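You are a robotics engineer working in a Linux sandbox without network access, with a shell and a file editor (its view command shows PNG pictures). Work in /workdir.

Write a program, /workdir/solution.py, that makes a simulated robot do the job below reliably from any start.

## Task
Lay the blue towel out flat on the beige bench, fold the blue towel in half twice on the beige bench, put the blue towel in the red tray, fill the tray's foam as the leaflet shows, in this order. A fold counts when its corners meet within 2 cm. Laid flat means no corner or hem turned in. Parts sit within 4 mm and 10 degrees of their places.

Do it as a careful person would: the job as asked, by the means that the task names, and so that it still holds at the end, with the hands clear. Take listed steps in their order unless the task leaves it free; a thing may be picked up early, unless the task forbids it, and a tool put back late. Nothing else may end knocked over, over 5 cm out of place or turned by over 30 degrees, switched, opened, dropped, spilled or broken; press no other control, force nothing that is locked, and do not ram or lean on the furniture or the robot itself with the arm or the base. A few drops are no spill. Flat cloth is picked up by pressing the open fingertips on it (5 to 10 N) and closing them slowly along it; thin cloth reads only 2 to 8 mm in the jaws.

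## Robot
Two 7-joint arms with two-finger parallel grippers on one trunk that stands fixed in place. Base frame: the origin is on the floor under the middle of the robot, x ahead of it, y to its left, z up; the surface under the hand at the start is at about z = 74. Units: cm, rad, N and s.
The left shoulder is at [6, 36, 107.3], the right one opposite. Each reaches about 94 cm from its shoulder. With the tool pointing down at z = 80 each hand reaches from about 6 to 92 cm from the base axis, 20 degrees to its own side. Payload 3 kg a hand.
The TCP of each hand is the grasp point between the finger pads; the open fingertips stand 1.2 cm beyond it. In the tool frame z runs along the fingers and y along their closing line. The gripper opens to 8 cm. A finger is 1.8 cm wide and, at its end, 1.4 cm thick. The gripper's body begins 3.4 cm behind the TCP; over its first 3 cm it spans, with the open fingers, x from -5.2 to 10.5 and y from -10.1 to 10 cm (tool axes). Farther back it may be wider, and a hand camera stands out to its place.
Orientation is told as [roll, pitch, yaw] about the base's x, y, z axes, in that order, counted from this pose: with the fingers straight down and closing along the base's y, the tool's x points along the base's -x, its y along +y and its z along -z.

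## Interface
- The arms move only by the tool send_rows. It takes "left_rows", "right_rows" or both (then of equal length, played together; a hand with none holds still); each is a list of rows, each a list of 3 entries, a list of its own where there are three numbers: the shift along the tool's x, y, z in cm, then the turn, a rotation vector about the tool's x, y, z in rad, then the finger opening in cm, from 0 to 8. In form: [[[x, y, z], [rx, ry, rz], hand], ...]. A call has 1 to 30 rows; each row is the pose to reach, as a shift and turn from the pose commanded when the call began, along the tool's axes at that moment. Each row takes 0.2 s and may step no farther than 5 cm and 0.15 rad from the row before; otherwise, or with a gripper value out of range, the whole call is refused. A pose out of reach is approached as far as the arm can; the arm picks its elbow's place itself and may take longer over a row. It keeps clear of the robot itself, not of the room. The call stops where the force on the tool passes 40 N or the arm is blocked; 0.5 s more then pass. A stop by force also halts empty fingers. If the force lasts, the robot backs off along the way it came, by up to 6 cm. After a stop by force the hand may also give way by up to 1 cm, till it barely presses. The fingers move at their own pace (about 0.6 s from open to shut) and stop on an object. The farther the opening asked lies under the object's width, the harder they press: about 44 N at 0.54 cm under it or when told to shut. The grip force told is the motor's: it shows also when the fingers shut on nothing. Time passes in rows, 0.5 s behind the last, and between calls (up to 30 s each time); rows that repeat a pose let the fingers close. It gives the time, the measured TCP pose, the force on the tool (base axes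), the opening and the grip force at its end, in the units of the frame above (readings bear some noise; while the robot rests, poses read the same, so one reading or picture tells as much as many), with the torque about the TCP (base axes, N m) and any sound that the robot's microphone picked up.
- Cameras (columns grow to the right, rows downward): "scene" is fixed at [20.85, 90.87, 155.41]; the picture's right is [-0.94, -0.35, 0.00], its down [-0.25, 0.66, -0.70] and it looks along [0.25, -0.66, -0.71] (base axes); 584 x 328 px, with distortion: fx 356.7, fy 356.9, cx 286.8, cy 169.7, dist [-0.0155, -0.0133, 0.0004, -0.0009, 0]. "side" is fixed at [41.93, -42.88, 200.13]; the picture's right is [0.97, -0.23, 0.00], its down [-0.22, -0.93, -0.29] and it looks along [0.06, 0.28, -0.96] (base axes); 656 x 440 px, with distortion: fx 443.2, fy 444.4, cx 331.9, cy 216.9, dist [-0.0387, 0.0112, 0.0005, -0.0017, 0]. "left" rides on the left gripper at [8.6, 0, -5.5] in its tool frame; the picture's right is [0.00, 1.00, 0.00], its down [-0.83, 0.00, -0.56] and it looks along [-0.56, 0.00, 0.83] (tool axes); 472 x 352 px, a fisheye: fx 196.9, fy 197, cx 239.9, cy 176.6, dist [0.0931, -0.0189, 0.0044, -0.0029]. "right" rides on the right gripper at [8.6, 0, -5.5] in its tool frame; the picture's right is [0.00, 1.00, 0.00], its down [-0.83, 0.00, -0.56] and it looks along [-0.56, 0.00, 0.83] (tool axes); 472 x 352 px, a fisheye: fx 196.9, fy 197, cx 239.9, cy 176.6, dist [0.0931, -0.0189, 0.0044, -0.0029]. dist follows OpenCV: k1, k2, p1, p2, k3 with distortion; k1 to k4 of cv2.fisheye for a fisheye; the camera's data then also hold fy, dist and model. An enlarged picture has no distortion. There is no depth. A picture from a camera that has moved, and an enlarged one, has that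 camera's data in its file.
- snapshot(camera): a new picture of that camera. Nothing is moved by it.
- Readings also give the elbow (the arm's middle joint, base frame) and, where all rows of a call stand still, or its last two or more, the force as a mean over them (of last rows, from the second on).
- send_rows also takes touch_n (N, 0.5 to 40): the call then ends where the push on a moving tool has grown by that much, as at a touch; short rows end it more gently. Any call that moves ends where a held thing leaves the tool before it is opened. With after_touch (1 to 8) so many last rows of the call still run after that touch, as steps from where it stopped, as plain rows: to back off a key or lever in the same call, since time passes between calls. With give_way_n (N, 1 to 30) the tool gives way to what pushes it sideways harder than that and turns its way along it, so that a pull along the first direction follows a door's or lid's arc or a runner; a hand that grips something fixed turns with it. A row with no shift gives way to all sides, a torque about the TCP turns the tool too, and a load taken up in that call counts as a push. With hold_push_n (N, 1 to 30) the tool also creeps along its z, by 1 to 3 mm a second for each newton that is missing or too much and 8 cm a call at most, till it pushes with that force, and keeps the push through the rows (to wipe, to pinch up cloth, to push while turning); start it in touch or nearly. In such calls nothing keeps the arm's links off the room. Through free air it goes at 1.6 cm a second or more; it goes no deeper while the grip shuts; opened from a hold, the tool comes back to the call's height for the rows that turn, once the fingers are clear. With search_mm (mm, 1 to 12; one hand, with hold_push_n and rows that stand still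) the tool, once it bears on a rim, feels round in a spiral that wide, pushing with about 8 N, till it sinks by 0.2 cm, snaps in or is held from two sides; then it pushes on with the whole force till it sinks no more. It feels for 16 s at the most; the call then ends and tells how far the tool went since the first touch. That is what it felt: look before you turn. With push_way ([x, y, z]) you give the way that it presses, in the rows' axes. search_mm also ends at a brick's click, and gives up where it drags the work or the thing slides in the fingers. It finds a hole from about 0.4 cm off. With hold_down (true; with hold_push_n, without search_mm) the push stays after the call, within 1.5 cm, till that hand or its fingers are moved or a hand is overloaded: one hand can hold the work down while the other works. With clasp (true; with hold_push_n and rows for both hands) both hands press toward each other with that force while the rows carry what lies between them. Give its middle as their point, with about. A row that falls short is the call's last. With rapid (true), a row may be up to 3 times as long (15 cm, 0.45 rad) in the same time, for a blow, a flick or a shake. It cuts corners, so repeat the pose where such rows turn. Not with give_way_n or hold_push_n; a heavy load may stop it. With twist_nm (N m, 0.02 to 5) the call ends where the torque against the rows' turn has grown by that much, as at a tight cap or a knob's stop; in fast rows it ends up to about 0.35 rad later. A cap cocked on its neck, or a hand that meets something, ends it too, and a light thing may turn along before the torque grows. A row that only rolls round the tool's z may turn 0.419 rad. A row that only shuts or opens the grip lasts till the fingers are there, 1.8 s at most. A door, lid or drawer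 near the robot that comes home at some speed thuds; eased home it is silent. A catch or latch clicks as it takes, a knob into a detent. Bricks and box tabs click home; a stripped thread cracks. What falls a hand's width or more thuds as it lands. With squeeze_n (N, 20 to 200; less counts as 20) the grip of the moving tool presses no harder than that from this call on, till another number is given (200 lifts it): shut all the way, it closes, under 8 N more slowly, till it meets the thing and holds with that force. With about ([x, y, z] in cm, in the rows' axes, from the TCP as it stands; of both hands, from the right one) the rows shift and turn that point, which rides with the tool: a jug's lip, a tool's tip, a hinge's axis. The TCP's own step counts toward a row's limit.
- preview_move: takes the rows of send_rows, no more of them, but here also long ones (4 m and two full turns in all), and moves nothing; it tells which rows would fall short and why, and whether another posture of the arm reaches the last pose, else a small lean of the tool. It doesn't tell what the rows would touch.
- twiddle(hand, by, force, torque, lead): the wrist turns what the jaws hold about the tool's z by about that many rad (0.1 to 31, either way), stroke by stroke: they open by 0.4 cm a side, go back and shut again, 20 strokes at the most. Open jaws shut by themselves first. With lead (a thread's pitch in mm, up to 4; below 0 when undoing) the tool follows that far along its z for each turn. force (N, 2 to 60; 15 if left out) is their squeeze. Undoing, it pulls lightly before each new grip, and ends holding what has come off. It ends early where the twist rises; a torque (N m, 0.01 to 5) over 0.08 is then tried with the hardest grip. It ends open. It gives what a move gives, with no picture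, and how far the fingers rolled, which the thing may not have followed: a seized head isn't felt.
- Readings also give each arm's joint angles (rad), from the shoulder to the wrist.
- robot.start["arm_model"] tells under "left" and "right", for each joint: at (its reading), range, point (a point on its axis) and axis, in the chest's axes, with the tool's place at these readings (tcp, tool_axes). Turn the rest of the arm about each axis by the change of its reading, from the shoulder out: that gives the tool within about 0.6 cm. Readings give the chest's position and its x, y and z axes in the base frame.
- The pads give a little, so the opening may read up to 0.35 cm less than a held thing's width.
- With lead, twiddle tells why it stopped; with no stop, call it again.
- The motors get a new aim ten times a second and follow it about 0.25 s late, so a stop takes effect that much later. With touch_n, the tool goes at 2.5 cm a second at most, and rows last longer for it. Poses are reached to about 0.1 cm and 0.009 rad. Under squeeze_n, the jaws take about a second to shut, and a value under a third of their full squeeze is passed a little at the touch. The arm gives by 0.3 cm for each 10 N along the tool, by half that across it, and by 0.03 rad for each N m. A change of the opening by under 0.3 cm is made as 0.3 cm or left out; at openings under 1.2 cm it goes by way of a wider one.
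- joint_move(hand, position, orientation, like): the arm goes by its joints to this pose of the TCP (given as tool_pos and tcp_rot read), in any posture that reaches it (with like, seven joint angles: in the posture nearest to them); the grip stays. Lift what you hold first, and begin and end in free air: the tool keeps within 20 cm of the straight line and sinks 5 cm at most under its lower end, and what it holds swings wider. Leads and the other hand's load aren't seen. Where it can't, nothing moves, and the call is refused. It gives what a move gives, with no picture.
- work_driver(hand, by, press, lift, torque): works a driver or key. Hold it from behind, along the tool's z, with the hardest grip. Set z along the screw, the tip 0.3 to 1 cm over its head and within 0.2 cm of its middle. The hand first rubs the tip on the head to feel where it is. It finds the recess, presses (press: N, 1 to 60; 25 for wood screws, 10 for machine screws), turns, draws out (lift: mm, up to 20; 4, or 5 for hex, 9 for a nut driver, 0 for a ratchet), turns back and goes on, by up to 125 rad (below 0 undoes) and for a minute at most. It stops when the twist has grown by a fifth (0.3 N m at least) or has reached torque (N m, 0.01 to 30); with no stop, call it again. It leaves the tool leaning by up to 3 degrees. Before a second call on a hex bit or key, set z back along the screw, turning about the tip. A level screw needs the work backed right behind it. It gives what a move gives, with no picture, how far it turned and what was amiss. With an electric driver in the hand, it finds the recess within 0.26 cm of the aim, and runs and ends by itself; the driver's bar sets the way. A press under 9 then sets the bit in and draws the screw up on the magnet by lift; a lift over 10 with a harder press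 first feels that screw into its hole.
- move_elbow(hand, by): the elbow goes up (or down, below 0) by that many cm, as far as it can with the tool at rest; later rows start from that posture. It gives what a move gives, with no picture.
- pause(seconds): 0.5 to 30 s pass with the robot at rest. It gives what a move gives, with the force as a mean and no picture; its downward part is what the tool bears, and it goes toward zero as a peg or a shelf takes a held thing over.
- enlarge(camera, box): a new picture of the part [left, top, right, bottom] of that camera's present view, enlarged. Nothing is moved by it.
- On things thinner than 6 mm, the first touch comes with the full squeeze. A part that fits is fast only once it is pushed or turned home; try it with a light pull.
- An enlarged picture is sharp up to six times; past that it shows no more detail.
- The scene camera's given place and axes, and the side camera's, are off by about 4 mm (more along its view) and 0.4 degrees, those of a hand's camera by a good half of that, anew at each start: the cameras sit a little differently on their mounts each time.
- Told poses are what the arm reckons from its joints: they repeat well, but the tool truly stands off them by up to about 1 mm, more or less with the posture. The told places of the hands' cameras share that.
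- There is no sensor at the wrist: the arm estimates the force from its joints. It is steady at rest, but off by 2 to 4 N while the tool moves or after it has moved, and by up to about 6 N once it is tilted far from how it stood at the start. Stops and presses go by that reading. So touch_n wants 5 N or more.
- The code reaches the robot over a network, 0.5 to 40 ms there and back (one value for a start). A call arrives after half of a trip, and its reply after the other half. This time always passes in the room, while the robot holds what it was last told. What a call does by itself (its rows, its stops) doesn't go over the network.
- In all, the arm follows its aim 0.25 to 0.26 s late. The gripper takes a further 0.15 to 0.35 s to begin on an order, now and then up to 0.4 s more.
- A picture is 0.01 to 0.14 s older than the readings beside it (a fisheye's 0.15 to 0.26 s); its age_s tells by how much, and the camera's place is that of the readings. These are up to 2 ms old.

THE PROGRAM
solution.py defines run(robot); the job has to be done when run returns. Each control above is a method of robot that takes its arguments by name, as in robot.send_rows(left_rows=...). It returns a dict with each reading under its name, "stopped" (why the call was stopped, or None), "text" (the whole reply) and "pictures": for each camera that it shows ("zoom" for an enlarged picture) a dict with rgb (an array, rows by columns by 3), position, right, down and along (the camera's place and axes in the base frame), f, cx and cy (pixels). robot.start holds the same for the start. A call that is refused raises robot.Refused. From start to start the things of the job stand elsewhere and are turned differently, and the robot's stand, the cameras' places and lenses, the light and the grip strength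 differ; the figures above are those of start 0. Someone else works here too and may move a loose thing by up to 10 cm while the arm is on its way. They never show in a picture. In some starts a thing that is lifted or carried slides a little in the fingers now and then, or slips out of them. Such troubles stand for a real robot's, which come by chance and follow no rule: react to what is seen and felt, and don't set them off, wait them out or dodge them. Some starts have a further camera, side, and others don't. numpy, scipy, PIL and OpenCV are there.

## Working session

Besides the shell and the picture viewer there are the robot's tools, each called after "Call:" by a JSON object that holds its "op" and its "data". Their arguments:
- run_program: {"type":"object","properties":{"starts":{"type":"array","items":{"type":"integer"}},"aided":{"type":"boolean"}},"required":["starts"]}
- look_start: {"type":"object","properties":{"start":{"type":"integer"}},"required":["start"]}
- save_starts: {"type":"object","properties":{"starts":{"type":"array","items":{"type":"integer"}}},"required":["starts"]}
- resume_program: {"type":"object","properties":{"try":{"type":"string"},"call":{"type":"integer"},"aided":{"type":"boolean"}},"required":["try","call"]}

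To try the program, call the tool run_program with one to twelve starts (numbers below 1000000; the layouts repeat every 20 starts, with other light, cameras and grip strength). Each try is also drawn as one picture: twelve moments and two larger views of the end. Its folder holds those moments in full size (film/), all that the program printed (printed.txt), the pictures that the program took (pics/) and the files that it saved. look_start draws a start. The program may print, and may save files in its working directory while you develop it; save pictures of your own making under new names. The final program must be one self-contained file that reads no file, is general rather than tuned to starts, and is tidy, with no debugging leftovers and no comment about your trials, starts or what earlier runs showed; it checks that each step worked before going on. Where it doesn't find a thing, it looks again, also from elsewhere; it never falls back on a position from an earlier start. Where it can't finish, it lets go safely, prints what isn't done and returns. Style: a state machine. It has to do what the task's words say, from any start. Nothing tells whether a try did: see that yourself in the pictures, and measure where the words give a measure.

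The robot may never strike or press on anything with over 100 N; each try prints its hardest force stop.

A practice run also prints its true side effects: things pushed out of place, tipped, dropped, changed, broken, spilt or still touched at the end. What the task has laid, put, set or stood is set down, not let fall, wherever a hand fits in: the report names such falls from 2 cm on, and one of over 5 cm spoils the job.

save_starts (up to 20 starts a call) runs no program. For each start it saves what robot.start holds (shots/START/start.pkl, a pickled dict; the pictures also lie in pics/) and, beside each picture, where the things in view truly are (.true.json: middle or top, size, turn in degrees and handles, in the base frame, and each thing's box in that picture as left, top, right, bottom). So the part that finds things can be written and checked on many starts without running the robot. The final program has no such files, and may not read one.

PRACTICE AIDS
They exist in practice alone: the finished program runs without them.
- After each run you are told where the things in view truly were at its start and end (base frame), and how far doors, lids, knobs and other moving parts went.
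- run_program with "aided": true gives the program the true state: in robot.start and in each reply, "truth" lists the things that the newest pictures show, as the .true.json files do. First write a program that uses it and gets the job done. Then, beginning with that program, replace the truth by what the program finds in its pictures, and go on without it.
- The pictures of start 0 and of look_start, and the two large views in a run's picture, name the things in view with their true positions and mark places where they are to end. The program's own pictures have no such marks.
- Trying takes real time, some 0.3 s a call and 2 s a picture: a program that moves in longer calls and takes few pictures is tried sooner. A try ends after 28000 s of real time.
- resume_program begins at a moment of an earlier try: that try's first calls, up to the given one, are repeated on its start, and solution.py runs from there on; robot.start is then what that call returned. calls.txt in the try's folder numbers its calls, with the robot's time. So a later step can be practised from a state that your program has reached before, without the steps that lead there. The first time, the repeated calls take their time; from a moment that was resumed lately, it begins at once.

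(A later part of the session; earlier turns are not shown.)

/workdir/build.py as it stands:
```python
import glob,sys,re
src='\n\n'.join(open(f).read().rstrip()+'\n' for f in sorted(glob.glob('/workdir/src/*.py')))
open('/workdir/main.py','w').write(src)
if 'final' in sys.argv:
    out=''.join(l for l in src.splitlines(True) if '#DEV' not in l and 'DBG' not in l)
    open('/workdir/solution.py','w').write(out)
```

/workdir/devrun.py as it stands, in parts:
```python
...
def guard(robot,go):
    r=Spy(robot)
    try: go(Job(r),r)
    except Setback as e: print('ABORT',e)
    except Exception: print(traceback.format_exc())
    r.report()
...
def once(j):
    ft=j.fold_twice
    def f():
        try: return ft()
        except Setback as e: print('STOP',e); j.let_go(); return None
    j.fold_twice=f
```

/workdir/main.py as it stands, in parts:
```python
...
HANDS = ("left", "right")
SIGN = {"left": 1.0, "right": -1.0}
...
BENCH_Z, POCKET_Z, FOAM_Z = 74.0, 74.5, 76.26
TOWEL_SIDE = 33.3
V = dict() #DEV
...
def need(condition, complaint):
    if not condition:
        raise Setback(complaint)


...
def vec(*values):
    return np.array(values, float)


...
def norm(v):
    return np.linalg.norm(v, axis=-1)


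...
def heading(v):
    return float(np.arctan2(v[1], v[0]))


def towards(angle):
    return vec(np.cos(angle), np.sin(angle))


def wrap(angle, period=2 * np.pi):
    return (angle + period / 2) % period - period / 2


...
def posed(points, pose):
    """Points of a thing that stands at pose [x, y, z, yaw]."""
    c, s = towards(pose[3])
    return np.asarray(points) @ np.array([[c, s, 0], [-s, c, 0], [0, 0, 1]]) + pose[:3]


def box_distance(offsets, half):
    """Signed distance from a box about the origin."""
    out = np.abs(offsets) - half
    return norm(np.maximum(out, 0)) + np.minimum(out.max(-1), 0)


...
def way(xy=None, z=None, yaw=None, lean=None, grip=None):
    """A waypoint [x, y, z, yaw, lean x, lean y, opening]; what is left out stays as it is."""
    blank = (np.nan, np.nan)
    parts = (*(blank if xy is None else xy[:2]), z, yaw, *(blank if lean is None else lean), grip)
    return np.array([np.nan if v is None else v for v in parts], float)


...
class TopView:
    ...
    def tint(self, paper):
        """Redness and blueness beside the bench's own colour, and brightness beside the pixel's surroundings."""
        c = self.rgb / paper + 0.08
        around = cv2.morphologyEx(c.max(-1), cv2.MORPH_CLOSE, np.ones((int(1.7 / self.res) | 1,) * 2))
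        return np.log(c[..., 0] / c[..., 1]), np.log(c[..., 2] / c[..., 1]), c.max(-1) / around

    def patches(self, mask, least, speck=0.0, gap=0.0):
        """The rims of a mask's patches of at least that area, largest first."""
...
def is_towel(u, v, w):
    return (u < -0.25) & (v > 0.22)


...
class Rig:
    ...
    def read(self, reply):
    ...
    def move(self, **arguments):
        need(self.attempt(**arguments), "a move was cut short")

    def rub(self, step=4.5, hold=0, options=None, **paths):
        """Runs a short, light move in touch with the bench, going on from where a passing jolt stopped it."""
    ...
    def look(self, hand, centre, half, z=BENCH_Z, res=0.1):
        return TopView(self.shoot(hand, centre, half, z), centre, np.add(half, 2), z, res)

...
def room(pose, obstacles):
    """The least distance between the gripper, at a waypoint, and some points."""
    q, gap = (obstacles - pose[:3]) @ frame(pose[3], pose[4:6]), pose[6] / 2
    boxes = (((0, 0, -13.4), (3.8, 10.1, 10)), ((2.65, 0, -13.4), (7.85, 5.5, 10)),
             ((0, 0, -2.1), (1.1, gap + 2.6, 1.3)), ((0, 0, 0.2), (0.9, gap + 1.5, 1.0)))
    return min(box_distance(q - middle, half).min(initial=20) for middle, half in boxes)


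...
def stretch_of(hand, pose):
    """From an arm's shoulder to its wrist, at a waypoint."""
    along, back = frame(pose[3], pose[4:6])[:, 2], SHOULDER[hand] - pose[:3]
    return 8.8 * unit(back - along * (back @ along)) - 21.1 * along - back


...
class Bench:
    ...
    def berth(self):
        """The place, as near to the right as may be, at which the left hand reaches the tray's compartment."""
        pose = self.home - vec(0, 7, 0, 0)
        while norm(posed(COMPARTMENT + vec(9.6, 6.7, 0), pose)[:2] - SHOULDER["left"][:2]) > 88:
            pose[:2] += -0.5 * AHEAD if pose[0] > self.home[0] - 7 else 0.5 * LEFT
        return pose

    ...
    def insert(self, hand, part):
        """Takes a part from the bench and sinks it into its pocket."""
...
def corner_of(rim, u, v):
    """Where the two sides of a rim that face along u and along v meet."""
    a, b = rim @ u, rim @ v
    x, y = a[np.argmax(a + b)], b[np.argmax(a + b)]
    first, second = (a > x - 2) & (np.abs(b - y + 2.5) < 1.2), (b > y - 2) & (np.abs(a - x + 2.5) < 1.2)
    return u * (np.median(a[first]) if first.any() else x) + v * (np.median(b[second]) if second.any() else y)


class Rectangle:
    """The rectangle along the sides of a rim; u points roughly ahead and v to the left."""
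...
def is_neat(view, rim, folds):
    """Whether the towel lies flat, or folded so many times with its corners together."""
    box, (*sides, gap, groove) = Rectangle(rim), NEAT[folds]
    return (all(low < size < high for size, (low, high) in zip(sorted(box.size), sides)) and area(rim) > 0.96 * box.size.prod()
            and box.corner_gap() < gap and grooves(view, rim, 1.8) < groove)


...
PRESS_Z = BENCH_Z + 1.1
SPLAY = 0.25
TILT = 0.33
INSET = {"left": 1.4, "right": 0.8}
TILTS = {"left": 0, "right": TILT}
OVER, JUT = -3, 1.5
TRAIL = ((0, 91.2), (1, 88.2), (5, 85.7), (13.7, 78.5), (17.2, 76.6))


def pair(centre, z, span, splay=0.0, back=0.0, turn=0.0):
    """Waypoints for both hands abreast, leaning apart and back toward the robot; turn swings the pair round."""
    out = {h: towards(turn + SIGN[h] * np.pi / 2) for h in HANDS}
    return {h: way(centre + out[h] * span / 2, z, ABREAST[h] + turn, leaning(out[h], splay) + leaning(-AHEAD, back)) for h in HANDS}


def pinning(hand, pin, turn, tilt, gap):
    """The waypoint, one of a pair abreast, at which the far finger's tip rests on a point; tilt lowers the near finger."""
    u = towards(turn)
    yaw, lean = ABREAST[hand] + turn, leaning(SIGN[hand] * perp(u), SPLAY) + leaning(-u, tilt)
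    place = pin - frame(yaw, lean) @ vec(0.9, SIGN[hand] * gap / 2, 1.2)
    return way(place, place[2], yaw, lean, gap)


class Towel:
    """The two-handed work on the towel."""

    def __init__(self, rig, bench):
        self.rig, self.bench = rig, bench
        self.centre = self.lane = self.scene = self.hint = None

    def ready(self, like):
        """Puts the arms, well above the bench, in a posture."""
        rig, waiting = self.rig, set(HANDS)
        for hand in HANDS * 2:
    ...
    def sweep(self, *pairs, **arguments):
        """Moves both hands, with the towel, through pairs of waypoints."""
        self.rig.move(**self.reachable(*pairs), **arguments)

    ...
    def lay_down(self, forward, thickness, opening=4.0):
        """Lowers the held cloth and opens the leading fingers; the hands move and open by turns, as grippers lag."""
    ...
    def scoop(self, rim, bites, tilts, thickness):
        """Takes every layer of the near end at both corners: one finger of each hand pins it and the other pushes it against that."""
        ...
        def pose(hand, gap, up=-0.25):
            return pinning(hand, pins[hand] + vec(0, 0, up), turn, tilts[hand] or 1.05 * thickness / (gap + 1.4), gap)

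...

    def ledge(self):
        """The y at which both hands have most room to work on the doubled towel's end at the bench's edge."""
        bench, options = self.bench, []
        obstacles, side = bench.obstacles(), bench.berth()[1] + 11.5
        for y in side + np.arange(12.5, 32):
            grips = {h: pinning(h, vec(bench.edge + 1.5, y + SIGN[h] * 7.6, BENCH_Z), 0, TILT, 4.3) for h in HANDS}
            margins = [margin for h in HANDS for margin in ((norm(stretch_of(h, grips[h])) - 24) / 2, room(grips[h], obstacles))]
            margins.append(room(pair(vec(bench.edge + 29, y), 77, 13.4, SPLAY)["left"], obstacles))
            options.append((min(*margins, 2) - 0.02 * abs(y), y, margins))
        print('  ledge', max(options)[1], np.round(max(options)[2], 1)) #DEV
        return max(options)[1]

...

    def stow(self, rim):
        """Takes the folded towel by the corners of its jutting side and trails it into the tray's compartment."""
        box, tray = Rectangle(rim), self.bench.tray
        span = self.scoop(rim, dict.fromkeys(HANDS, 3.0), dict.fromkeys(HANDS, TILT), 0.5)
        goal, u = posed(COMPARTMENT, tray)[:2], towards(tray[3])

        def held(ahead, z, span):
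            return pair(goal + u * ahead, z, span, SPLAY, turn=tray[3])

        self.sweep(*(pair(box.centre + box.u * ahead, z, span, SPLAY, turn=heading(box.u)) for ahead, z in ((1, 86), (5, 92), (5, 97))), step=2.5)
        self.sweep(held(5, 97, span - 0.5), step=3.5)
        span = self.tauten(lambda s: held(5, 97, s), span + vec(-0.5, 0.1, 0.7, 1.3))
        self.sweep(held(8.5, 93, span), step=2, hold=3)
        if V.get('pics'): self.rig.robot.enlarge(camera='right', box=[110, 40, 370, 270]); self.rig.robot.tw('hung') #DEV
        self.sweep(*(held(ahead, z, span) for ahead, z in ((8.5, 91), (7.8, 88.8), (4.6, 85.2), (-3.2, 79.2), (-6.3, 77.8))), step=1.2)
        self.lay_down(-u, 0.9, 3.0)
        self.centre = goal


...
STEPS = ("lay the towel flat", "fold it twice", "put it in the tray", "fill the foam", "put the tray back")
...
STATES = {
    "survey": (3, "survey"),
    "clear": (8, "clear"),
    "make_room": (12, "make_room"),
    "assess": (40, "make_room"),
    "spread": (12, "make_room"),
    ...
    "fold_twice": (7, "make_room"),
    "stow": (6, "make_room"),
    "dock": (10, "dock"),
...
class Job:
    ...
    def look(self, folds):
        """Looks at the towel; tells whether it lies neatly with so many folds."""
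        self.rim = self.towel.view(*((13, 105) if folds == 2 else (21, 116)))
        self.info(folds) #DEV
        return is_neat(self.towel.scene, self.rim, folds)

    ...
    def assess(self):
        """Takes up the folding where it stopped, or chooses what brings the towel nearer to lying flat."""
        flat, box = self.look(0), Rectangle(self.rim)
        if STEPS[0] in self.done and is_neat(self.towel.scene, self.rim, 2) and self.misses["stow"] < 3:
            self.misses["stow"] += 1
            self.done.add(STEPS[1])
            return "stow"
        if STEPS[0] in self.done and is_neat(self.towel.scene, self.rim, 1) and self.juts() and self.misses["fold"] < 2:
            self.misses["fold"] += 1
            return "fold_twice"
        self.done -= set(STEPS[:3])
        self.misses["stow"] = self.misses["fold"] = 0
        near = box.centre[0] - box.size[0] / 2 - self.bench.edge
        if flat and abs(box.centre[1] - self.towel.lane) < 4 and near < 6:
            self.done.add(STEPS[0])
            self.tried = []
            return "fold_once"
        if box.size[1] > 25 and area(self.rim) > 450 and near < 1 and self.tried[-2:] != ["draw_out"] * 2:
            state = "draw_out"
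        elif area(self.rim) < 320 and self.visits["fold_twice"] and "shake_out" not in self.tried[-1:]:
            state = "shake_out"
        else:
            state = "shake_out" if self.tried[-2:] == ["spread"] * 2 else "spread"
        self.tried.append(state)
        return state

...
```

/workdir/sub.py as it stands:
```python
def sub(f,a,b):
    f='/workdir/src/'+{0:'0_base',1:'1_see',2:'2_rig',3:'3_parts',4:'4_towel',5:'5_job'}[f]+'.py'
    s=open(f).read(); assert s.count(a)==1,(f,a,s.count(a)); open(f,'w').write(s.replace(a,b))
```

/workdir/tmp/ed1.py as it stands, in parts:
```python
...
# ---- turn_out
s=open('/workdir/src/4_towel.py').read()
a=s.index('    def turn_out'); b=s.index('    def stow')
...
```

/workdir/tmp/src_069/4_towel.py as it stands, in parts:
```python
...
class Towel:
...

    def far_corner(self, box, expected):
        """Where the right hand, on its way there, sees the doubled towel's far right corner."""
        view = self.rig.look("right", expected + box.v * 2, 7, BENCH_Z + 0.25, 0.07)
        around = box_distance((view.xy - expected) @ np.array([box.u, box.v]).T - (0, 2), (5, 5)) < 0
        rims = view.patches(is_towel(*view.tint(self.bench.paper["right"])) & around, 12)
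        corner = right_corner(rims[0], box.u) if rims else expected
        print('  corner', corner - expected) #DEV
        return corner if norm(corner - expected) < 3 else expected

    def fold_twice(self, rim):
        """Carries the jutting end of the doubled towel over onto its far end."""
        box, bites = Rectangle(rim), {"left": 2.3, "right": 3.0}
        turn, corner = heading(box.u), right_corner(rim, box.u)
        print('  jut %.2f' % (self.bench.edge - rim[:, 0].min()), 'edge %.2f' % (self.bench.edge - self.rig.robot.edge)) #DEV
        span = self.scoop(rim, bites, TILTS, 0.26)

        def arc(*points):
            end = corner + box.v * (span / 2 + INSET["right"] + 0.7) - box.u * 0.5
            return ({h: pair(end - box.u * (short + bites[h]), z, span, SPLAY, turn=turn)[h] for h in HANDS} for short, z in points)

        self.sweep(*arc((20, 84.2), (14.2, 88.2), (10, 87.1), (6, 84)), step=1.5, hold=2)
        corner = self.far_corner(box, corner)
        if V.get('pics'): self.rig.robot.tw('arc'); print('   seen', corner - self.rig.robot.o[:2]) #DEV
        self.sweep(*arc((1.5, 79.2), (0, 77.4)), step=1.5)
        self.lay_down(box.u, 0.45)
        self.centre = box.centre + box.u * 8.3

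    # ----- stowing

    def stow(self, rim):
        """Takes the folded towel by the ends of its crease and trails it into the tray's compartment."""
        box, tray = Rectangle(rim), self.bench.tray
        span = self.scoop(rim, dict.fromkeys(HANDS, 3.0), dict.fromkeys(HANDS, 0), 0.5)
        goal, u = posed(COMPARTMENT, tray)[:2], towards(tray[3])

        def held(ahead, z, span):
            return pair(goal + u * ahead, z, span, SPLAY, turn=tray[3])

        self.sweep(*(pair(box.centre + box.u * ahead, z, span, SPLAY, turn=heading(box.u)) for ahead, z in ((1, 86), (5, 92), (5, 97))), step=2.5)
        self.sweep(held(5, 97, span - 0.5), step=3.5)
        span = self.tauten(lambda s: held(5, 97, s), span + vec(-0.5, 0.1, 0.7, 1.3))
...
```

```bash
cd /workdir; cat src/3_parts.py | head -230
```

```text
# ---------------------------------------------------------------- the bench and its rigid things

CARRY = 0.6             # how far over the bench a part is carried
SLANTS = 0.8, -0.62     # how the hand leans before and after it turns a fallen part upright


class Bench:
    """What is known of the bench, and the handling of the tray and the parts on it."""

    def __init__(self, rig):
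        self.rig = rig
        self.paper, self.parts, self.seated, self.fallen, self.lost = {}, {}, [], set(), set()
        self.tray = self.home = self.leaflet = self.edge = self.end = None
        self.heap, self.carried = np.zeros((0, 3)), None

    # ----- finding things

    def survey(self):
        rig = self.rig
        rig.move(**{h: way(z=112) for h in HANDS})
        rig.move(left=rig.overhead("left", (48, 42), 126))
        for station in ((48, -12), (50, -35), (58, 5)):
            rig.move(hold=1, right=rig.overhead("right", station, 126))
            view = TopView(rig.robot.snapshot(camera="right")["pictures"]["right"], (55, -10), (32, 50), 76, 0.2)
            self.paper["right"] = bench_colour(view)
            reds = view.patches(is_tray(*view.tint(self.paper["right"])), 250, gap=1.0)
            if reds:
                break
        need(reds, "the tray is not in sight")
        self.tray = vec(*(reds[0].mean(0) - vec(4, 0)), BENCH_Z, 0)
        self.find_tray()
        self.home = self.tray.copy()
        rig.move(hold=1, left=rig.overhead("left", self.tray[:2] + vec(-6, 61), 120))
        view = rig.look("left", self.tray[:2] + vec(0, 65), (27, 34))
        self.paper["left"] = bench_colour(view)
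        self.edge, self.end, self.leaflet = find_bench(view, self.paper["left"], self.tray)

    def find_tray(self):
        """Places the tray by its red rim, from above."""
        for offset in ((-5, 0), (-2, 8), (-2, -8)):
            self.rig.move(hold=1, right=[way(z=max(90, self.rig.pos["right"][2])),
                                         self.rig.overhead("right", self.tray[:2] + offset, 120)])
            view = self.rig.look("right", self.tray, (28, 24), 77)
            for rim in view.patches(is_tray(*view.tint(self.paper["right"])), 250, gap=1.5)[:1]:
                pose, misfit = view.match(rim, TRAY, BENCH_Z, np.arange(-0.6, 0.61, 0.1))
                self.tray = pose
                if misfit < 0.5:
                    return
        raise Setback("the tray's rim is not in sight")

    def spot_parts(self, hand, view):
        """The loose parts on the bench in a view: their poses, and whether they have fallen over."""
        hidden = view.silhouette(posed(LEAFLET, self.leaflet), 0.3) | view.silhouette(posed(TRAY, self.tray), 0.3)
        wanted = [part for part in LEAFLET_ORDER if part not in self.seated]
        found = {part: (pose, False) for part, pose in find_parts(view, self.paper[hand], hidden, dict.fromkeys(wanted, BENCH_Z)).items()}
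        for part in PAINT.keys() & wanted:
            pose, score = find_fallen(view, self.paper[hand], hidden, part)
            if score > (0.7 if part in found else 0.58):
                found[part] = pose, True
            if score > 0.5 and V.get('fall'): print('  fallen', part.name[:3], pose, '%.2f' % score, part in found and found[part][1]) #DEV
        return {part: spot for part, spot in found.items() if self.edge < spot[0][0] < self.edge + 50 and spot[0][1] < self.end}

    def note(self, part, pose, fallen=False):
        self.parts[part] = pose
        self.fallen = self.fallen | {part} if fallen else self.fallen - {part}
        self.lost.discard(part)

    def find_loose(self):
        """Searches the bench from above for the parts that are not in the foam, and stands up those that have fallen."""
        self.lost = set(LEAFLET_ORDER) - set(self.seated)
        self.parts, self.fallen = {part: self.parts[part] for part in self.seated}, set()
        side = self.home[1] + 11.5
        for x, y in ((14, 50), (22, 20), (8, 64), (22, 40), (8, 30), (8, 5)):
            self.withdraw("right")
            self.rig.move(hold=1, left=[way(z=max(90, self.rig.pos["left"][2])),
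                                        self.rig.overhead("left", (self.edge + x, side + y), 116)])
            for centre in grid(self.edge + max(x - 7, 11) + vec(0, 19), side + y + vec(-12, 12)).reshape(-1, 2):
                view = self.rig.look("left", centre, (12, 15), 77, 0.07)
                for part, (pose, fallen) in self.spot_parts("left", view).items():
                    if (np.abs(view.cast(posed(self.shape(part, fallen), pose).mean(0)) - centre) < vec(11.5, 14.5)).all():
                        self.note(part, pose, fallen)
            if not self.lost:
                break
        for part in list(self.fallen):
            self.stand_up("left", part)

    def note_heap(self, hand, view):
        rims = view.patches(is_towel(*view.tint(self.paper[hand])), 15)
        self.heap = np.vstack([self.heap[:0], *(np.c_[rim, np.full(len(rim), z)][::8] for rim in rims for z in (76.5, 78.5))])

    def loose(self):
        return [part for part in LEAFLET_ORDER if part not in self.seated and part not in self.lost]

    def shape(self, part, fallen=None):
        return part.fallen if (part in self.fallen if fallen is None else fallen) else part.body

    # ----- planning

    def obstacles(self, but=None):
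        others = [posed(self.shape(part), pose) for part, pose in self.parts.items() if part is not but]
        wall = grid([self.edge + 47.5], self.home[1] + np.arange(-10, 52, 2), BENCH_Z + np.arange(4, 25, 4)).reshape(-1, 3)
        return np.vstack([posed(LEAFLET, self.leaflet), wall, posed(TRAY, self.tray), self.heap, *others])

    def stance(self, hand, part, pose, hold, play, skews=(0,), across=None):
        """The best waypoint to have a part at a pose between the fingers, if may be across a yaw: (merit, room, waypoint)."""
        twist, tip, level = hold
        obstacles, period = self.obstacles(part), part.period or np.pi / 12
        obstacles = obstacles[norm(obstacles[:, :2] - pose[:2]) < 22]
        options = []
        for turns, skew in product(range(-int(5 / period), int(5 / period) + 1), skews):
            yaw = wrap(pose[3] + twist, period) + period * turns + skew
            grasp = way(pose, pose[2] + level, yaw, leaning(towards(yaw), tip), min(part.width(twist + skew) + 2 * play, 8))
            cost = strain(hand, grasp) + (0 if across is None else 1.5 * np.cos(yaw - across) ** 2)
            if cost < 8:
                clear = room(grasp, obstacles)
                options.append((min(clear, 1.5, 4 * clear - 1.5) - cost - 5 * abs(skew), clear, grasp))
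        return max(options, key=lambda option: option[0], default=(-np.inf, -np.inf, None))

    def plan(self, hand, part, goal, shallow=False):
        """Waypoints to take a part and to set it down at a goal, and the least room at either."""
        plans, highest = [], part.waist + 0.35
        skews = (0, -0.4, 0.4) if part.period and goal[2] == BENCH_Z else (0,)
        for twist, tip in product((0, np.pi / 2) if part is BITS else (0,), (0, 0.35, 0.7) if part is OIL else (0, 0.3, -0.3)):
            lowest = max(2.4 if goal[2] == BENCH_Z else 3.35 + 0.6 * abs(tip), part.waist - 0.9, part.height - 3.3 / np.cos(tip))
            for level in [highest] if shallow else np.linspace(lowest, highest, 1 + int((highest - lowest) / 0.3 + 0.5)):
                take = self.stance(hand, part, self.parts[part], (twist, tip, level), 0.5 if shallow else 0.8, skews)
                put = self.stance(hand, part, goal, (twist, tip, level), 0.45)
                merit = take[0] + put[0] - 0.3 * twist - 2 * abs(tip) - (4 if part is OIL else 1.5) * level
                plans.append((merit, take[2], put[2], min(take[1], put[1])))
        _, grasp, put, clear = max(plans, key=lambda plan: plan[0])
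        need(grasp is not None and put is not None, f"the {part.name} is out of reach")
        return grasp, put, clear

    def free_spot(self, hand, part, xs, ys):
        """A handy place in a region that keeps a part away from the others."""
        spots = grid(np.arange(*xs), np.arange(*ys)).reshape(-1, 2)
        gaps = [norm(spots - pose[:2]) - 3 * (OIL in (part, other)) for other, pose in self.parts.items() if other is not part]
        gaps.append(2 * (spots - self.leaflet[:2]) @ -towards(self.leaflet[3]) - 8)
        merit = np.minimum(np.min(gaps, 0), 10) - 0.03 * norm(spots - self.parts[part][:2])
        merit -= 0.5 * np.maximum(37 - norm(spots - SHOULDER[hand][:2]), 0)
        return vec(*spots[merit.argmax()], BENCH_Z, 0)

    def track(self, hand, goal, obstacles, radius):
        """Level points to a goal, over the bench and, where that is cheap, round what stands on it."""
        start = self.rig.aim[hand][:2]
        vias = grid(self.edge + np.arange(4, 28, 3), np.linspace(start[1], goal[1], 7)).reshape(-1, 2)
        sheet, best = posed(LEAFLET[:22], self.leaflet)[:, :2], (np.inf, None)
        for via in ((start + goal[:2]) / 2, *vias):
            line = np.vstack([np.linspace(a, b, 2 + int(norm(b - a) / 2.5))[1:] for a, b in ((start, via), (via, goal[:2]))])
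            tops = ((norm(line[:, None] - obstacles[:, :2]) < radius) * (obstacles[:, 2] - BENCH_Z)).max(1)
            span = norm(line - SHOULDER[hand][:2])
            toll = 1 + 0.6 * tops + np.maximum(35 - span, 0) + 3 * np.maximum(span - max(span[0], span[-1], 66), 0)
            toll += np.maximum(10 - norm(line[:, None] - sheet).min(1), 0)
            cost = toll @ norm(np.diff(line, axis=0, prepend=[start]))
            best = min(best, (cost, np.vstack([start, line])), key=lambda option: option[0])
        return best[1]

    def travel(self, hand, goal, lowest, part=None):
        """Takes a hand, and the part in it, over a waypoint: at the lowest height, or as much higher as is needed."""
        start, obstacles = self.rig.aim[hand], self.obstacles(part)
        below, radius = (self.carried[2][2] - BENCH_Z, part.body[:, 0].max() + 3) if part else (0, 0)
        line = self.track(hand, goal, obstacles[len(LEAFLET)::3], radius)
        run = np.r_[0, np.cumsum(norm(np.diff(line, axis=0)) + 1e-3)]
        floor = np.array([max(lowest, obstacles[norm(obstacles[:, :2] - xy) < radius, 2].max(initial=0) + below + 1.4) for xy in line])
        if part:
            floor = np.maximum(floor, (box_distance(line - self.tray[:2], (20, 14)) < 0) * (BENCH_Z + below + 4.4))

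        def route(late):
            poses = start + np.outer(np.clip((run / run[-1] - max(late, 0)) / (1 - abs(late)), 0, 1), goal - start)
            poses[:, :2], poses[:, 2], poses[:, 6] = line, floor, self.rig.width[hand]
            if part:
                poses[:, 4:6] = [posed([*start[4:6], 0], vec(0, 0, 0, yaw - start[3]))[:2] for yaw in poses[:, 3]]
            for pose in poses:
                while room(pose, obstacles) < 1.0 and pose[2] < lowest + 14:
                    pose[2] += 1
            return poses

        poses = min(map(route, (0, 0.35, -0.35)), key=lambda option: option[:, 2].sum())
        poses[:, 2] = (poses[:, 2] - 0.8 * np.abs(run[:, None] - run)).max(1)
        poses[:, 2], poses[:, 6] = np.maximum(poses[:, 2], start[2] - 0.8 * run), start[6]
        if not part:
            poses = [poses[0], *(in_reach(hand, pose) for pose in poses[:0:-2][::-1]), way(z=lowest)]
        self.rig.move(step=4.9, hold=1, **{hand: poses})

    def withdraw(self, hand):
        """Takes an empty hand up and out to its own side."""
        y = self.home[1] + 66 if hand == "left" else min(self.home[1] - 8, -42)
        rest = way((max(self.edge + 12, 42), y), 104, 0, (0, 0), 8)
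        if norm(self.rig.aim[hand][:3] - rest[:3]) > 1:
            self.rig.move(**{hand: [way(z=max(90, self.rig.aim[hand][2])), way(z=max(96, self.rig.aim[hand][2])), rest]})

    # ----- handling parts

    def hover(self, part, grasp):
        """The upright waypoint from which to look at a part: over it, or nearer to the robot if something is in the way."""
        obstacles = self.obstacles(part)
        poses = [way(grasp[:2] - AHEAD * back, 87, grasp[3], (0, 0), 8) for back in range(7)]
        return max(poses, key=lambda pose: min(room(pose, obstacles), 1.1))

    def inspect(self, hand, part, goal):
        """Looks at a part and what is round it from close above, with the hand turned to take it."""
        rig = self.rig
        grasp = self.plan(hand, part, goal)[0]
        for _ in range(4):
            if rig.aim[hand][6] < 8:
                rig.fingers(**{hand: 8})
            self.travel(hand, self.hover(part, grasp), 87)
            view = rig.look(hand, grasp, 8, 77, 0.05)
            found = {p: pose for p, (pose, fallen) in self.spot_parts(hand, view).items() if not fallen}
            need(part in found, f"the {part.name} does not stand where it did")
            self.parts.update({p: pose for p, pose in found.items() if p is part or norm(pose[:2] - grasp[:2]) < 7})
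            self.note_heap(hand, view)
            before, grasp = grasp, self.plan(hand, part, goal)[0]
            if norm(grasp[:2] - before[:2]) < 1.5 and abs(grasp[3] - before[3]) < 0.6:
                return

    def grip(self, hand, part, grasp, put):
        """Comes down round a part at one waypoint and closes on it, to take it to another."""
        rig = self.rig
        rig.move(**{hand: [way(grasp, 87, grasp[3], grasp[4:6], 8), way(z=BENCH_Z + self.shape(part)[:, 2].max() + 2.5, grip=grasp[6])]})
        need(rig.attempt(step=1.5, options={"touch_n": 8}, **{hand: grasp}) or rig.pos[hand][2] < grasp[2] + 0.25,
             f"a finger met something by the {part.name}")
        rig.fingers({"squeeze_n": 40}, **{hand: [0, 0]})
        self.check_held(hand, part, put)
        self.carried = hand, part, filled(way(grip=put[6]), grasp)

    def take(self, hand, part, goal, shallow=False):
        """Grips a standing part; gives the waypoint at which to set it down."""
        grasp, put, clear = self.plan(hand, part, goal, shallow)
        print('take', hand[0], part.name[:3], '%.1f' % clear, np.round(grasp[:6], 1), np.round(put[3], 1), end=' ') #DEV
```

```bash
cd /workdir; cat src/3_parts.py | tail -n +231
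```

```text
        need(clear > -0.5 or shallow, f"no room to take the {part.name}")
        self.grip(hand, part, grasp, put)
        return put

    def check_held(self, hand, part, put):
        need(abs(self.rig.width[hand] - put[6] + 1) < 0.5, f"the {part.name} is not in the fingers")

    def let_go(self, hand, opening):
        self.carried = None
        self.rig.fingers(**{hand: [opening] * 3})
        self.rig.move(hold=1, **{hand: in_reach(hand, filled(way(z=87), self.rig.aim[hand]))})

    def land(self, hand, put):
        """Lowers the held part till it touches, and leaves it there."""
        self.rig.attempt(step=0.4, options={"touch_n": 6}, **{hand: way(z=put[2] - 1.0)})
        print('set %.2f' % (self.rig.pos[hand][2] - put[2]), self.rig.width[hand]) #DEV
        self.let_go(hand, put[6])

    def set_down(self, hand, part, put):
        """Carries a part to a waypoint on the bench and leaves it there."""
        self.travel(hand, put, put[2] + CARRY, part)
        self.check_held(hand, part, put)
        self.land(hand, put)

    def shift(self, hand, part, goal):
        """Stands a part elsewhere on the bench; one that is close to the towel is taken by its very top and eased away first."""
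        self.inspect(hand, part, goal)
        pose = self.parts[part]
        close = norm(self.heap[:, :2] - pose[:2]).min(initial=np.inf) < part.width() / 2 + 1
        put = self.take(hand, part, goal, shallow=close)
        if close:
            obstacles = self.obstacles(part)[:, :2]
            aside = max(pose[:2] + 5 * COMPASS.T, key=lambda xy: norm(obstacles - xy).min())
            self.rig.move(step=1.0, **{hand: [way(z=put[2] + 0.3), way(aside)]})
        self.set_down(hand, part, put)
        self.parts[part] = goal

    def examine(self, hand, part):
        """Looks at a part that seems to have fallen from straight above; tells whether it has."""
        middle = posed(self.shape(part), self.parts[part]).mean(0)
        pose = self.rig.overhead(hand, middle, 99)
        pose[2] = max(pose[2], 103 if room(pose, self.obstacles()) < 1 else 0)
        self.rig.fingers(**{hand: 8})
        self.travel(hand, pose, pose[2])
        view = self.rig.look(hand, middle, 9, 77, 0.05)
        found = self.spot_parts(hand, view)
        need(part in found, f"the {part.name} is not where it was")
        self.note(part, *found[part])
        self.note_heap(hand, view)
        return part in self.fallen

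    def side_grip(self, hand, part, xy, yaw, tips):
        """The merit of having a fallen part between the fingers with each of some leans, and the waypoint for the first."""
        obstacles, across = self.obstacles(part), part.width(np.pi / 2)
        obstacles, options = obstacles[norm(obstacles[:, :2] - xy) < 24], []
        for turn in wrap(yaw) + 2 * np.pi * vec(-1, 0, 1):
            poses = [way(xy, BENCH_Z + (3.6 if tip < 0 else 1.45 + 0.3 * tip), turn, leaning(towards(turn), tip), across + 1.8) for tip in tips]
            if strain(hand, poses[0]) < 8:
                options.append((min(min(2 * room(pose, obstacles) - 1, 3) - strain(hand, pose) for pose in poses), poses[0]))
        return max(options, key=lambda option: option[0], default=(-np.inf, None))

    def stand_up(self, hand, part):
        """Grips a fallen part aslant and turns it onto its foot; where that cannot be done, it is first laid in a better place."""
        rig, level = self.rig, max(3.5, part.height - 4)
        for _ in range(3):
            if not self.examine(hand, part):
                return
            pose = self.parts[part]
            xy = pose[:2] + towards(pose[3]) * level
            merit, grasp = self.side_grip(hand, part, xy, pose[3], SLANTS[:1])
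            aslant, flip = merit > -0.5, 0
            if not aslant:
                merit, grasp, flip = max(((*self.side_grip(hand, part, xy, pose[3] + f, [0]), f) for f in (0, np.pi)), key=lambda o: o[0])
            need(merit > -4, f"no room to take the fallen {part.name}")
            options = []
            for spot in grid(np.arange(self.edge + 7, self.leaflet[0] - 9, 4), np.arange(self.home[1] + 48, self.end - 6, 4)).reshape(-1, 2):
                for yaw in np.arange(8) * np.pi / 4:
                    worth, put = self.side_grip(hand, part, spot, yaw, SLANTS)
                    cost, lay = (0, put) if aslant or put is None else self.side_grip(hand, part, spot, yaw + flip, [0])
                    options.append((min(worth, 1.5) + min(cost, 0) - 0.02 * norm(spot - xy), lay, yaw))
            _, put, yaw = max(options, key=lambda option: option[0])
            print('  side', part.name[:3], aslant, '%.1f %.1f' % (merit, _), grasp, put, end=' ') #DEV
            put[6] -= 0.9
            self.grip(hand, part, grasp, put)
            self.travel(hand, put, put[2] + CARRY, part)
            if aslant:
                rig.move(turn=0.1, **{hand: [way(z=put[2] + CARRY + (level - 1) * np.sin(SLANTS[0] - tip), lean=leaning(towards(yaw), tip))
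                                             for tip in np.linspace(*SLANTS, 6)[1:]]})
                put[2] = BENCH_Z + level + 0.2
            self.check_held(hand, part, put)
            self.land(hand, put)
            self.note(part, vec(*(put[:2] - towards(yaw) * level * (not aslant)), BENCH_Z, yaw + np.pi / 2 * aslant), not aslant)
        need(not self.examine(hand, part), f"the {part.name} does not stay standing")

    # ----- the tray and its foam

    def berth(self):
        """The place, as near to the right as may be, at which the left hand reaches the tray's compartment."""
        pose = self.home - vec(0, 7, 0, 0)
        while norm(posed(COMPARTMENT + vec(9.6, 6.7, 0), pose)[:2] - SHOULDER["left"][:2]) > 88:
            pose[:2] += -0.5 * AHEAD if pose[0] > self.home[0] - 7 else 0.5 * LEFT
        return pose

    def dock(self):
        """The place at which the left hand, upright, reaches all of the foam."""
        pose = self.home.copy()
        while pose[1] < self.leaflet[1] - 15 and (pose[1] < -10 or norm(pocket_of(COUPLING, pose)[:2] - SHOULDER["left"][:2]) > 69):
            pose[1] += 0.5
        return pose

    def slide_tray(self, goal):
        """Draws the tray to a place, unless it is there, by the middle of its right wall."""
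        rig = self.rig
        self.find_tray()
        if norm(self.tray[:2] - goal[:2]) < 1.5:
            return
        start, end = (posed([1.0, -11.2, 2.3], pose) for pose in (self.tray, goal))
        self.travel("right", way(start, 88, self.tray[3], (0, 0), 8), 88)
        rig.move(right=way(z=79.5, grip=3.4))
        need(rig.attempt(step=1.0, options={"touch_n": 8}, right=way(z=start[2])), "a finger met the tray's rim")
        rig.fingers({"squeeze_n": 40}, right=[0, 0])
        need(0.1 < rig.width["right"] < 1.5, "the tray's wall is not in the fingers")
        try:
            rig.move(step=1.0, turn=0.04, hold=1, right=way(end, yaw=goal[3]))
        finally:
            self.let_go("right", 3.0)
        self.tray = goal.copy()
        self.find_tray()
        self.parts.update({part: pocket_of(part, self.tray) for part in self.seated})
        need(norm(self.tray[:2] - goal[:2]) < 1.5, "the tray did not follow")

    def gauge_foam(self, hand):
        """Fits the foam's pose and the seat of a hand's camera to views of the empty pockets from several sides."""
        rig, views = self.rig, []
        middle = posed([-11, 0, 0], self.tray)[:2]
        self.travel(hand, way(middle, 92, 0, (0, 0), 8), 92)
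        for turn, offset, z in ((0, 4, 92), (0, 0, 83), (1.5, 4, 90), (2.9, 3, 87)):
            yaw = -SIGN[hand] * turn
            rig.move(hold=2, **{hand: way(middle + towards(yaw) * offset, max(z, 87 if self.seated else 0), yaw, (0, 0), 8)})
            view = rig.look(hand, middle, (6.5, 11), FOAM_Z, 0.04)
            rays = pocket_rays(view, self.tray, self.loose())
            if rays:
                views.append((view.eye, rays, rig.axes[hand]))
        need(len(views) > 2, "the foam's pockets are not in sight")

        def misfit(p):
            tray, errors = vec(p[0], p[1], BENCH_Z, p[2]), [(p[3:] + rig.trim[hand]) * np.repeat([0.7, 30], 3)]
            for eye, rays, axes in views:
                turn = Rotation.from_rotvec(axes @ p[6:]).as_matrix()
                errors.append(pocket_misfit(eye + axes @ p[3:6], {k: r @ turn.T for k, r in rays.items()}, tray))
            return np.concatenate(errors)

        fit = least_squares(misfit, np.r_[self.tray[[0, 1, 3]], np.zeros(6)], loss="soft_l1", f_scale=0.03, x_scale="jac", max_nfev=30)
        print('gauge', fit.x, '%.3f' % np.median(np.abs(fit.fun))) #DEV
        need(np.median(np.abs(fit.fun)) < 0.07, "the foam's pockets do not match")
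        self.tray[[0, 1, 3]] = fit.x[:3]
        rig.trim[hand] = rig.trim[hand] + fit.x[3:]

    def insert(self, hand, part):
        """Takes a part from the bench and sinks it into its pocket."""
        rig, pocket = self.rig, pocket_of(part, self.tray)
        self.inspect(hand, part, pocket)
        put = self.take(hand, part, pocket)
        rim = put[2] + FOAM_Z - POCKET_Z
        self.travel(hand, put, self.carried[2][2] + CARRY, part)
        self.check_held(hand, part, put)
        rig.move(hold=1, **{hand: way(z=rim + 1.8)})
        rig.attempt(step=0.3, options={"touch_n": 8}, **{hand: way(z=put[2] - 0.4)})
        touched = rig.pos[hand][2]
        print('in', rig.pos[hand] - put[:3], rig.width[hand], end=' ') #DEV
        if touched > put[2] + 0.8:
            rig.attempt(hold=9, options={"hold_push_n": 10, "search_mm": 5, "push_way": (-rig.axes[hand][2]).tolist()}, **{hand: way()})
            print('  search', rig.pos[hand] - put[:3], rig.force[hand], rig.width[hand], end=' ') #DEV
        self.carried[2][2] += max(0, touched - rim)
        need(rig.pos[hand][2] < max(rim - 0.7, touched - 1.3), f"the {part.name} does not go into its pocket")
        self.parts[part] = pocket
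        self.seated.append(part)
        self.let_go(hand, put[6])

    def sits(self, hand, part):
        """Whether a part shows where it would if it sat on the floor of its pocket."""
        pocket = pocket_of(part, self.tray)
        view = self.rig.look(hand, pocket, 7, POCKET_Z + part.marker[:, 2].mean(), 0.05)
        found = find_parts(view, self.paper[hand], ~view.silhouette(posed(part.marker, pocket), 1.2), {part: POCKET_Z})
        print('seat', found[part][:2] - pocket[:2] if found else None) #DEV
        return part in found and norm(found[part][:2] - pocket[:2]) < 0.28

    def reseat(self, hand, part):
        """Straightens a part that sits askew in its pocket between the jaws, from another side than before, and presses it down."""
        rig, pocket = self.rig, pocket_of(part, self.tray)
        holds = [(twist, 0, part.waist + 0.35) for twist in ((0, np.pi / 2) if part is BITS else (0,))]
        _, clear, grasp = max((self.stance(hand, part, pocket, hold, 1.1, across=rig.aim[hand][3]) for hold in holds), key=lambda s: s[0])
        need(clear > -0.3, f"no room to get at the {part.name}")
        print('  reseat', '%.1f' % clear, grasp, end=' ') #DEV
        rig.move(**{hand: [way(grasp, 87, grasp[3], (0, 0), 8), way(z=POCKET_Z + part.height + 3.5, grip=grasp[6])]})
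        rig.attempt(step=1.0, options={"touch_n": 8}, **{hand: grasp})
        rig.fingers({"squeeze_n": 25}, **{hand: [0, 0]})
        if rig.width[hand] > 1:
            rig.attempt(step=0.3, options={"touch_n": 8}, **{hand: way(z=grasp[2] - 0.9)})
        print(rig.pos[hand][2] - grasp[2], rig.width[hand], end=' ') #DEV
        self.let_go(hand, max(rig.width[hand] + 0.9, grasp[6] - 1.3))
```

```bash
cd /workdir; mkdir -p tmp/src_072; cp src/*.py tmp/src_072/; cat > tmp/ed2.py <<'EOF'
import sys; sys.path.insert(0,'/workdir')
from sub import sub
s=open('/workdir/src/4_towel.py').read()
a=s.index('    def ledge(self)'); b=s.index('    def stow')
s=s[:a]+'''    def far_corner(self, box, expected):
        """Where the right hand, on its way there, sees the doubled towel's far right corner."""
        view = self.rig.look("right", expected + box.v * 2, 7, BENCH_Z + 0.25, 0.07)
        around = box_distance((view.xy - expected) @ np.array([box.u, box.v]).T - (0, 2), (5, 5)) < 0
        rims = view.patches(is_towel(*view.tint(self.bench.paper["right"])) & around, 12)
        corner = corner_of(rims[0], box.u, -box.v) if rims else expected
        print('  corner', corner - expected) #DEV
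        return corner if norm(corner - expected) < 3 else expected

    def fold_twice(self, rim):
        """Carries the jutting end of the doubled towel over onto its far end."""
        box, bites = Rectangle(rim), {"left": 2.3, "right": 3.0}
        self.turn, corner = heading(box.u), corner_of(rim, box.u, -box.v)
        print('  jut %.2f' % (self.bench.edge - rim[:, 0].min()), 'edge %.2f' % (self.bench.edge - self.rig.robot.edge)) #DEV
        span = self.scoop(rim, bites, TILTS, 0.26)

        def arc(*points):
            end = corner + box.v * (span / 2 + INSET["right"] + 0.7) - box.u * 0.5
            return ({h: pair(end - box.u * (short + bites[h]), z, span, SPLAY, turn=self.turn)[h] for h in HANDS} for short, z in points)

        self.sweep(*arc((20, 84.2), (14.2, 88.2), (10, 87.1), (6, 84)), step=1.5, hold=2)
        corner = self.far_corner(box, corner)
        if V.get('pics'): self.rig.robot.tw('arc'); print('   seen', corner - self.rig.robot.o[:2]) #DEV
        self.sweep(*arc((1.5, 79.2), (0, 77.4)), step=1.5)
        self.lay_down(box.u, 0.45)
        self.centre = box.centre + box.u * 8.3

    # ----- stowing

    def ledge(self, wish):
        """The y, near to a wish, at which both hands have room to take the folded towel at the bench's edge."""
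        bench, options = self.bench, []
        obstacles, side = bench.obstacles(), bench.berth()[1] + 11.5
        for y in wish + np.arange(-4, 8):
            grips = {h: pinning(h, vec(bench.edge + 1.3, y + SIGN[h] * 7.6, BENCH_Z), 0, TILT, 4.3) for h in HANDS}
            margins = [margin for h in HANDS for margin in ((norm(stretch_of(h, grips[h])) - 24) / 2, room(grips[h], obstacles))]
            options.append((min(*margins, y - side - 9.5, 2) - 0.05 * abs(y - wish), y, margins + [y - side - 9.5]))
        print('  ledge', max(options)[1] - wish, np.round(max(options)[2], 1)) #DEV
        return max(options)[1]

    def turn_out(self, rim):
        """Pushes the folded towel round by its first crease, till the side with its four hems juts over the bench's edge."""
        rig, box = self.rig, Rectangle(rim)
        turn = self.turn + wrap(heading(box.u) - self.turn, np.pi / 2)
        depth = np.abs(box.size @ [np.sin(turn - heading(box.u)) ** 2, np.cos(turn - heading(box.u)) ** 2])
        y = self.ledge(box.centre[1] - 4) if turn > -1.1 else box.centre[1]
        path = pushed(vec(*box.centre, turn), vec(self.bench.edge + depth / 2 - JUT, y, -np.pi / 2))

        def behind(pose, gap=0.0, z=PRESS_Z + 0.3):
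            return way(posed([PUSH_OFFSET, depth / 2 + 0.8 + gap, 0], np.insert(pose, 2, 0)), z, pose[2] + np.pi / 2, (0, 0), 8)

        rig.move(right=[behind(path[0], 1.2, z) for z in (92, 80)])
        rig.rub(step=1.5, right=behind(path[0], 1.2))
        if V.get('pics'): rig.robot.enlarge(camera='right', box=[60, 60, 420, 330]); rig.robot.tw('behind') #DEV
        if V.get('pics'): rig.rub(step=0.9, right=[behind(pose) for pose in path[:7]]); rig.robot.enlarge(camera='right', box=[60, 60, 420, 330]); rig.robot.tw('half'); path = path[6:] #DEV
        rig.rub(step=0.9, hold=1, right=[behind(pose) for pose in path])
        if V.get('pics'): rig.robot.enlarge(camera='right', box=[60, 60, 420, 330]); rig.robot.tw('pushed') #DEV
        self.turn, self.centre = rig.aim["right"][3] - np.pi / 2, path[-1][:2]
        rig.move(right=behind(path[-1], 1.2, 78))

'''+s[b:]
open('/workdir/src/4_towel.py','w').write(s)
sub(4,'''class Towel:
    """The two-handed work on the towel."""
''','''def pushed(start, goal, count=12):
    """Poses [x, y, heading] by which the folded towel gets to a goal when two fingertips push its left side without slipping."""
    def poses(p):
        length, bend, drift = p[0], p[1:count + 1], p[count + 1:]
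        turns = start[2] - np.r_[0, np.cumsum(bend)] * length
        c, s = towards((turns[1:] + turns[:-1]) / 2)
        return np.c_[np.cumsum(np.vstack([start[:2], length * np.c_[s + drift * c, drift * s - c]]), 0), turns]

    def misfit(p):
        bend, drift = p[1:count + 1], p[count + 1:]
        lever = GYRATION ** 2 * bend - TOWEL_SIDE / 4 * drift
        return np.r_[(poses(p)[-1] - goal) * (30, 3, 200), (lever - PUSH_OFFSET) / 2.5, drift / 0.4]

    return poses(least_squares(misfit, np.r_[norm(goal[:2] - start[:2]) / count, np.zeros(2 * count)]).x)


class Towel:
    """The two-handed work on the towel."""
''')
sub(4,'''OVER, JUT = -3, 1.5
''','''OVER, JUT = -3, 1.5
GYRATION, PUSH_OFFSET = 6.35, 2.0
''')
sub(4,"self.centre = self.lane = self.scene = self.hint = None","self.centre = self.lane = self.scene = self.hint = self.turn = None")
sub(5,'''    "stow": (6, "make_room"),''','''    "turn_out": (12, "make_room"),
    "stow": (6, "make_room"),''')
sub(5,'''        self.done.add(STEPS[1])
        return "stow"

    def stow(self):''','''        self.done.add(STEPS[1])
        return "turn_out"

    def squared_up(self):
        """Whether the folded towel lies with its hems jutting squarely over the bench's edge."""
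        box = Rectangle(self.rim)
        return self.towel.turn < -1.2 and abs(heading(box.u)) < 0.1 and self.bench.edge - box.centre[0] + box.size[0] / 2 > 0.8

    def turn_out(self):
        self.towel.turn_out(self.rim)
        need(self.look(2), "the folded towel was disturbed")
        return "stow" if self.squared_up() else "turn_out"

    def stow(self):''')
sub(5,'''            self.done.add(STEPS[1])
            return "stow"
''','''            self.done.add(STEPS[1])
            return "stow" if self.squared_up() else "turn_out"
''')
sub(5,"if STEPS[0] in self.done and is_neat(self.towel.scene, self.rim, 2) and","if self.towel.turn is not None and is_neat(self.towel.scene, self.rim, 2) and")
sub(5,'''        self.misses["stow"] = self.misses["fold"] = 0
''','''        self.misses["stow"] = self.misses["fold"] = 0
        self.towel.turn = None
''')
EOF
python tmp/ed2.py; python build.py; cat > tmp/t.py <<'EOF'
import sys; sys.path.insert(0,'/workdir')
from main import *
np.set_printoptions(precision=2,suppress=True,linewidth=200)
import time
for dy in (-8,-4,0,3):
  for th in (-0.35,-0.55):
    t=time.time(); P=pushed(vec(23.3,0,th),vec(6.8,dy,-np.pi/2))
    d=np.diff(P,axis=0); m=(P[1:,2]+P[:-1,2])/2
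    f=d[:,0]*np.sin(m)-d[:,1]*np.cos(m); tt=(d[:,0]*np.cos(m)+d[:,1]*np.sin(m))/f; k=-d[:,2]/f
    print(dy,th,P[-1],'miny %.1f'%P[:,1].min(),'%.2f'%(time.time()-t)); print('  th',P[:,2]); print('  t',tt); print('  s',40*k-8.3*tt)
print(pushed(vec(8,0,-1.4),vec(6.8,0,-np.pi/2)))
print(pushed(vec(6.5,0,-1.4),vec(6.8,0,-np.pi/2)))
EOF
python tmp/t.py
```

```text
-8 -0.35 [ 6.8  -8.03 -1.57] miny -8.4 0.02
  th [-0.35 -0.52 -0.68 -0.83 -0.97 -1.1  -1.21 -1.3  -1.39 -1.45 -1.51 -1.55 -1.57]
  t [ 0.15  0.13  0.1   0.08  0.05  0.03 -0.   -0.03 -0.06 -0.08 -0.11 -0.14]
  s [2.8  2.76 2.7  2.62 2.53 2.42 2.31 2.19 2.07 1.95 1.83 1.71]
-8 -0.55 [ 6.8  -8.01 -1.57] miny -8.0 0.02
  th [-0.55 -0.66 -0.77 -0.87 -0.97 -1.06 -1.15 -1.23 -1.31 -1.38 -1.45 -1.51 -1.57]
  t [ 0.05  0.04  0.03  0.02  0.02  0.01 -0.   -0.01 -0.02 -0.03 -0.04 -0.05]
  s [2.31 2.28 2.25 2.21 2.18 2.13 2.09 2.05 2.01 1.96 1.92 1.88]
-4 -0.35 [ 6.8  -4.07 -1.57] miny -6.4 0.03
  th [-0.35 -0.59 -0.81 -1.02 -1.2  -1.35 -1.48 -1.57 -1.64 -1.67 -1.67 -1.64 -1.57]
  t [ 0.28  0.25  0.2   0.15  0.09  0.03 -0.03 -0.09 -0.15 -0.21 -0.27 -0.33]
  s [3.38 3.39 3.33 3.2  3.02 2.81 2.57 2.31 2.04 1.77 1.49 1.21]
-4 -0.55 [ 6.8  -4.06 -1.57] miny -5.4 0.02
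  th [-0.55 -0.74 -0.91 -1.07 -1.2  -1.32 -1.42 -1.5  -1.55 -1.59 -1.6  -1.6  -1.57]
  t [ 0.2   0.16  0.12  0.08  0.04 -0.   -0.04 -0.09 -0.13 -0.17 -0.21 -0.25]
  s [3.15 3.08 2.98 2.85 2.7  2.53 2.35 2.17 1.98 1.79 1.59 1.4 ]
0 -0.35 [ 6.8  -0.08 -1.57] miny -5.9 0.03
  th [-0.35 -0.64 -0.93 -1.2  -1.44 -1.63 -1.78 -1.87 -1.92 -1.91 -1.85 -1.73 -1.57]
  t [ 0.39  0.36  0.3   0.22  0.13  0.03 -0.06 -0.16 -0.26 -0.35 -0.44 -0.52]
  s [3.52 3.72 3.77 3.68 3.47 3.16 2.78 2.37 1.94 1.49 1.02 0.55]
0 -0.55 [ 6.8  -0.08 -1.57] miny -4.6 0.03
  th [-0.55 -0.81 -1.05 -1.26 -1.45 -1.6  -1.72 -1.79 -1.83 -1.82 -1.78 -1.69 -1.57]
  t [ 0.34  0.29  0.22  0.15  0.07 -0.   -0.08 -0.16 -0.24 -0.32 -0.39 -0.47]
  s [3.63 3.67 3.6  3.43 3.2  2.91 2.59 2.24 1.89 1.53 1.15 0.77]
3 -0.35 [ 6.8   2.94 -1.57] miny -5.9 0.04
  th [-0.35 -0.67 -1.   -1.32 -1.6  -1.84 -2.01 -2.11 -2.15 -2.11 -1.99 -1.81 -1.57]
  t [ 0.43  0.42  0.37  0.28  0.17  0.05 -0.08 -0.2  -0.32 -0.44 -0.54 -0.63]
  s [ 3.26  3.66  3.88  3.89  3.7   3.35  2.89  2.36  1.8   1.22  0.61 -0.01]
3 -0.55 [ 6.8   2.92 -1.57] miny -4.6 0.03
  th [-0.55 -0.85 -1.14 -1.4  -1.63 -1.82 -1.95 -2.03 -2.05 -2.01 -1.92 -1.77 -1.57]
  t [ 0.41  0.37  0.29  0.2   0.1  -0.   -0.11 -0.21 -0.32 -0.42 -0.51 -0.59]
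  s [3.62 3.82 3.86 3.73 3.47 3.12 2.7  2.24 1.76 1.26 0.75 0.22]
[[ 8.    0.   -1.4 ]
 [ 7.9  -0.04 -1.41]
 [ 7.8  -0.09 -1.43]
 [ 7.7  -0.13 -1.44]
 [ 7.6  -0.17 -1.46]
 [ 7.5  -0.2  -1.47]
 [ 7.4  -0.24 -1.49]
 [ 7.3  -0.27 -1.5 ]
 [ 7.2  -0.3  -1.51]
 [ 7.1  -0.33 -1.53]
 [ 6.99 -0.36 -1.54]
 [ 6.89 -0.39 -1.55]
 [ 6.79 -0.42 -1.57]]
[[ 6.5   0.   -1.4 ]
 [ 6.55 -0.03 -1.41]
 [ 6.6  -0.07 -1.43]
 [ 6.64 -0.1  -1.44]
 [ 6.69 -0.14 -1.45]
 [ 6.74 -0.18 -1.46]
 [ 6.78 -0.22 -1.48]
 [ 6.83 -0.25 -1.49]
 [ 6.88 -0.29 -1.5 ]
 [ 6.92 -0.34 -1.51]
 [ 6.97 -0.38 -1.53]
 [ 7.01 -0.42 -1.54]
 [ 7.05 -0.46 -1.55]]
```

```bash
cd /workdir; python - <<'EOF'
from sub import sub
sub(4,"vec(self.bench.edge + depth / 2 - JUT, y, -np.pi / 2))","vec(min(self.bench.edge + depth / 2 - JUT, box.centre[0] - 0.8), y, -np.pi / 2))")
EOF
python build.py
cat > solution.py <<'EOF'
import sys; sys.path.insert(0,'/workdir')
from devrun import *
def go(j,r):
    main.V['pics']=1
    main.STATES.update(fold_twice=(1,'make_room'),stow=(1,'tidy'),turn_out=(3,'tidy'),spread=(3,'make_room'),fold_once=(1,'tidy'),tidy=(0,'tidy'),dock=(2,'dock'))
    once(j); j.dock=lambda: None
    j.run()
def run(robot): guard(robot,go)
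EOF
```

```text
(no output)
```

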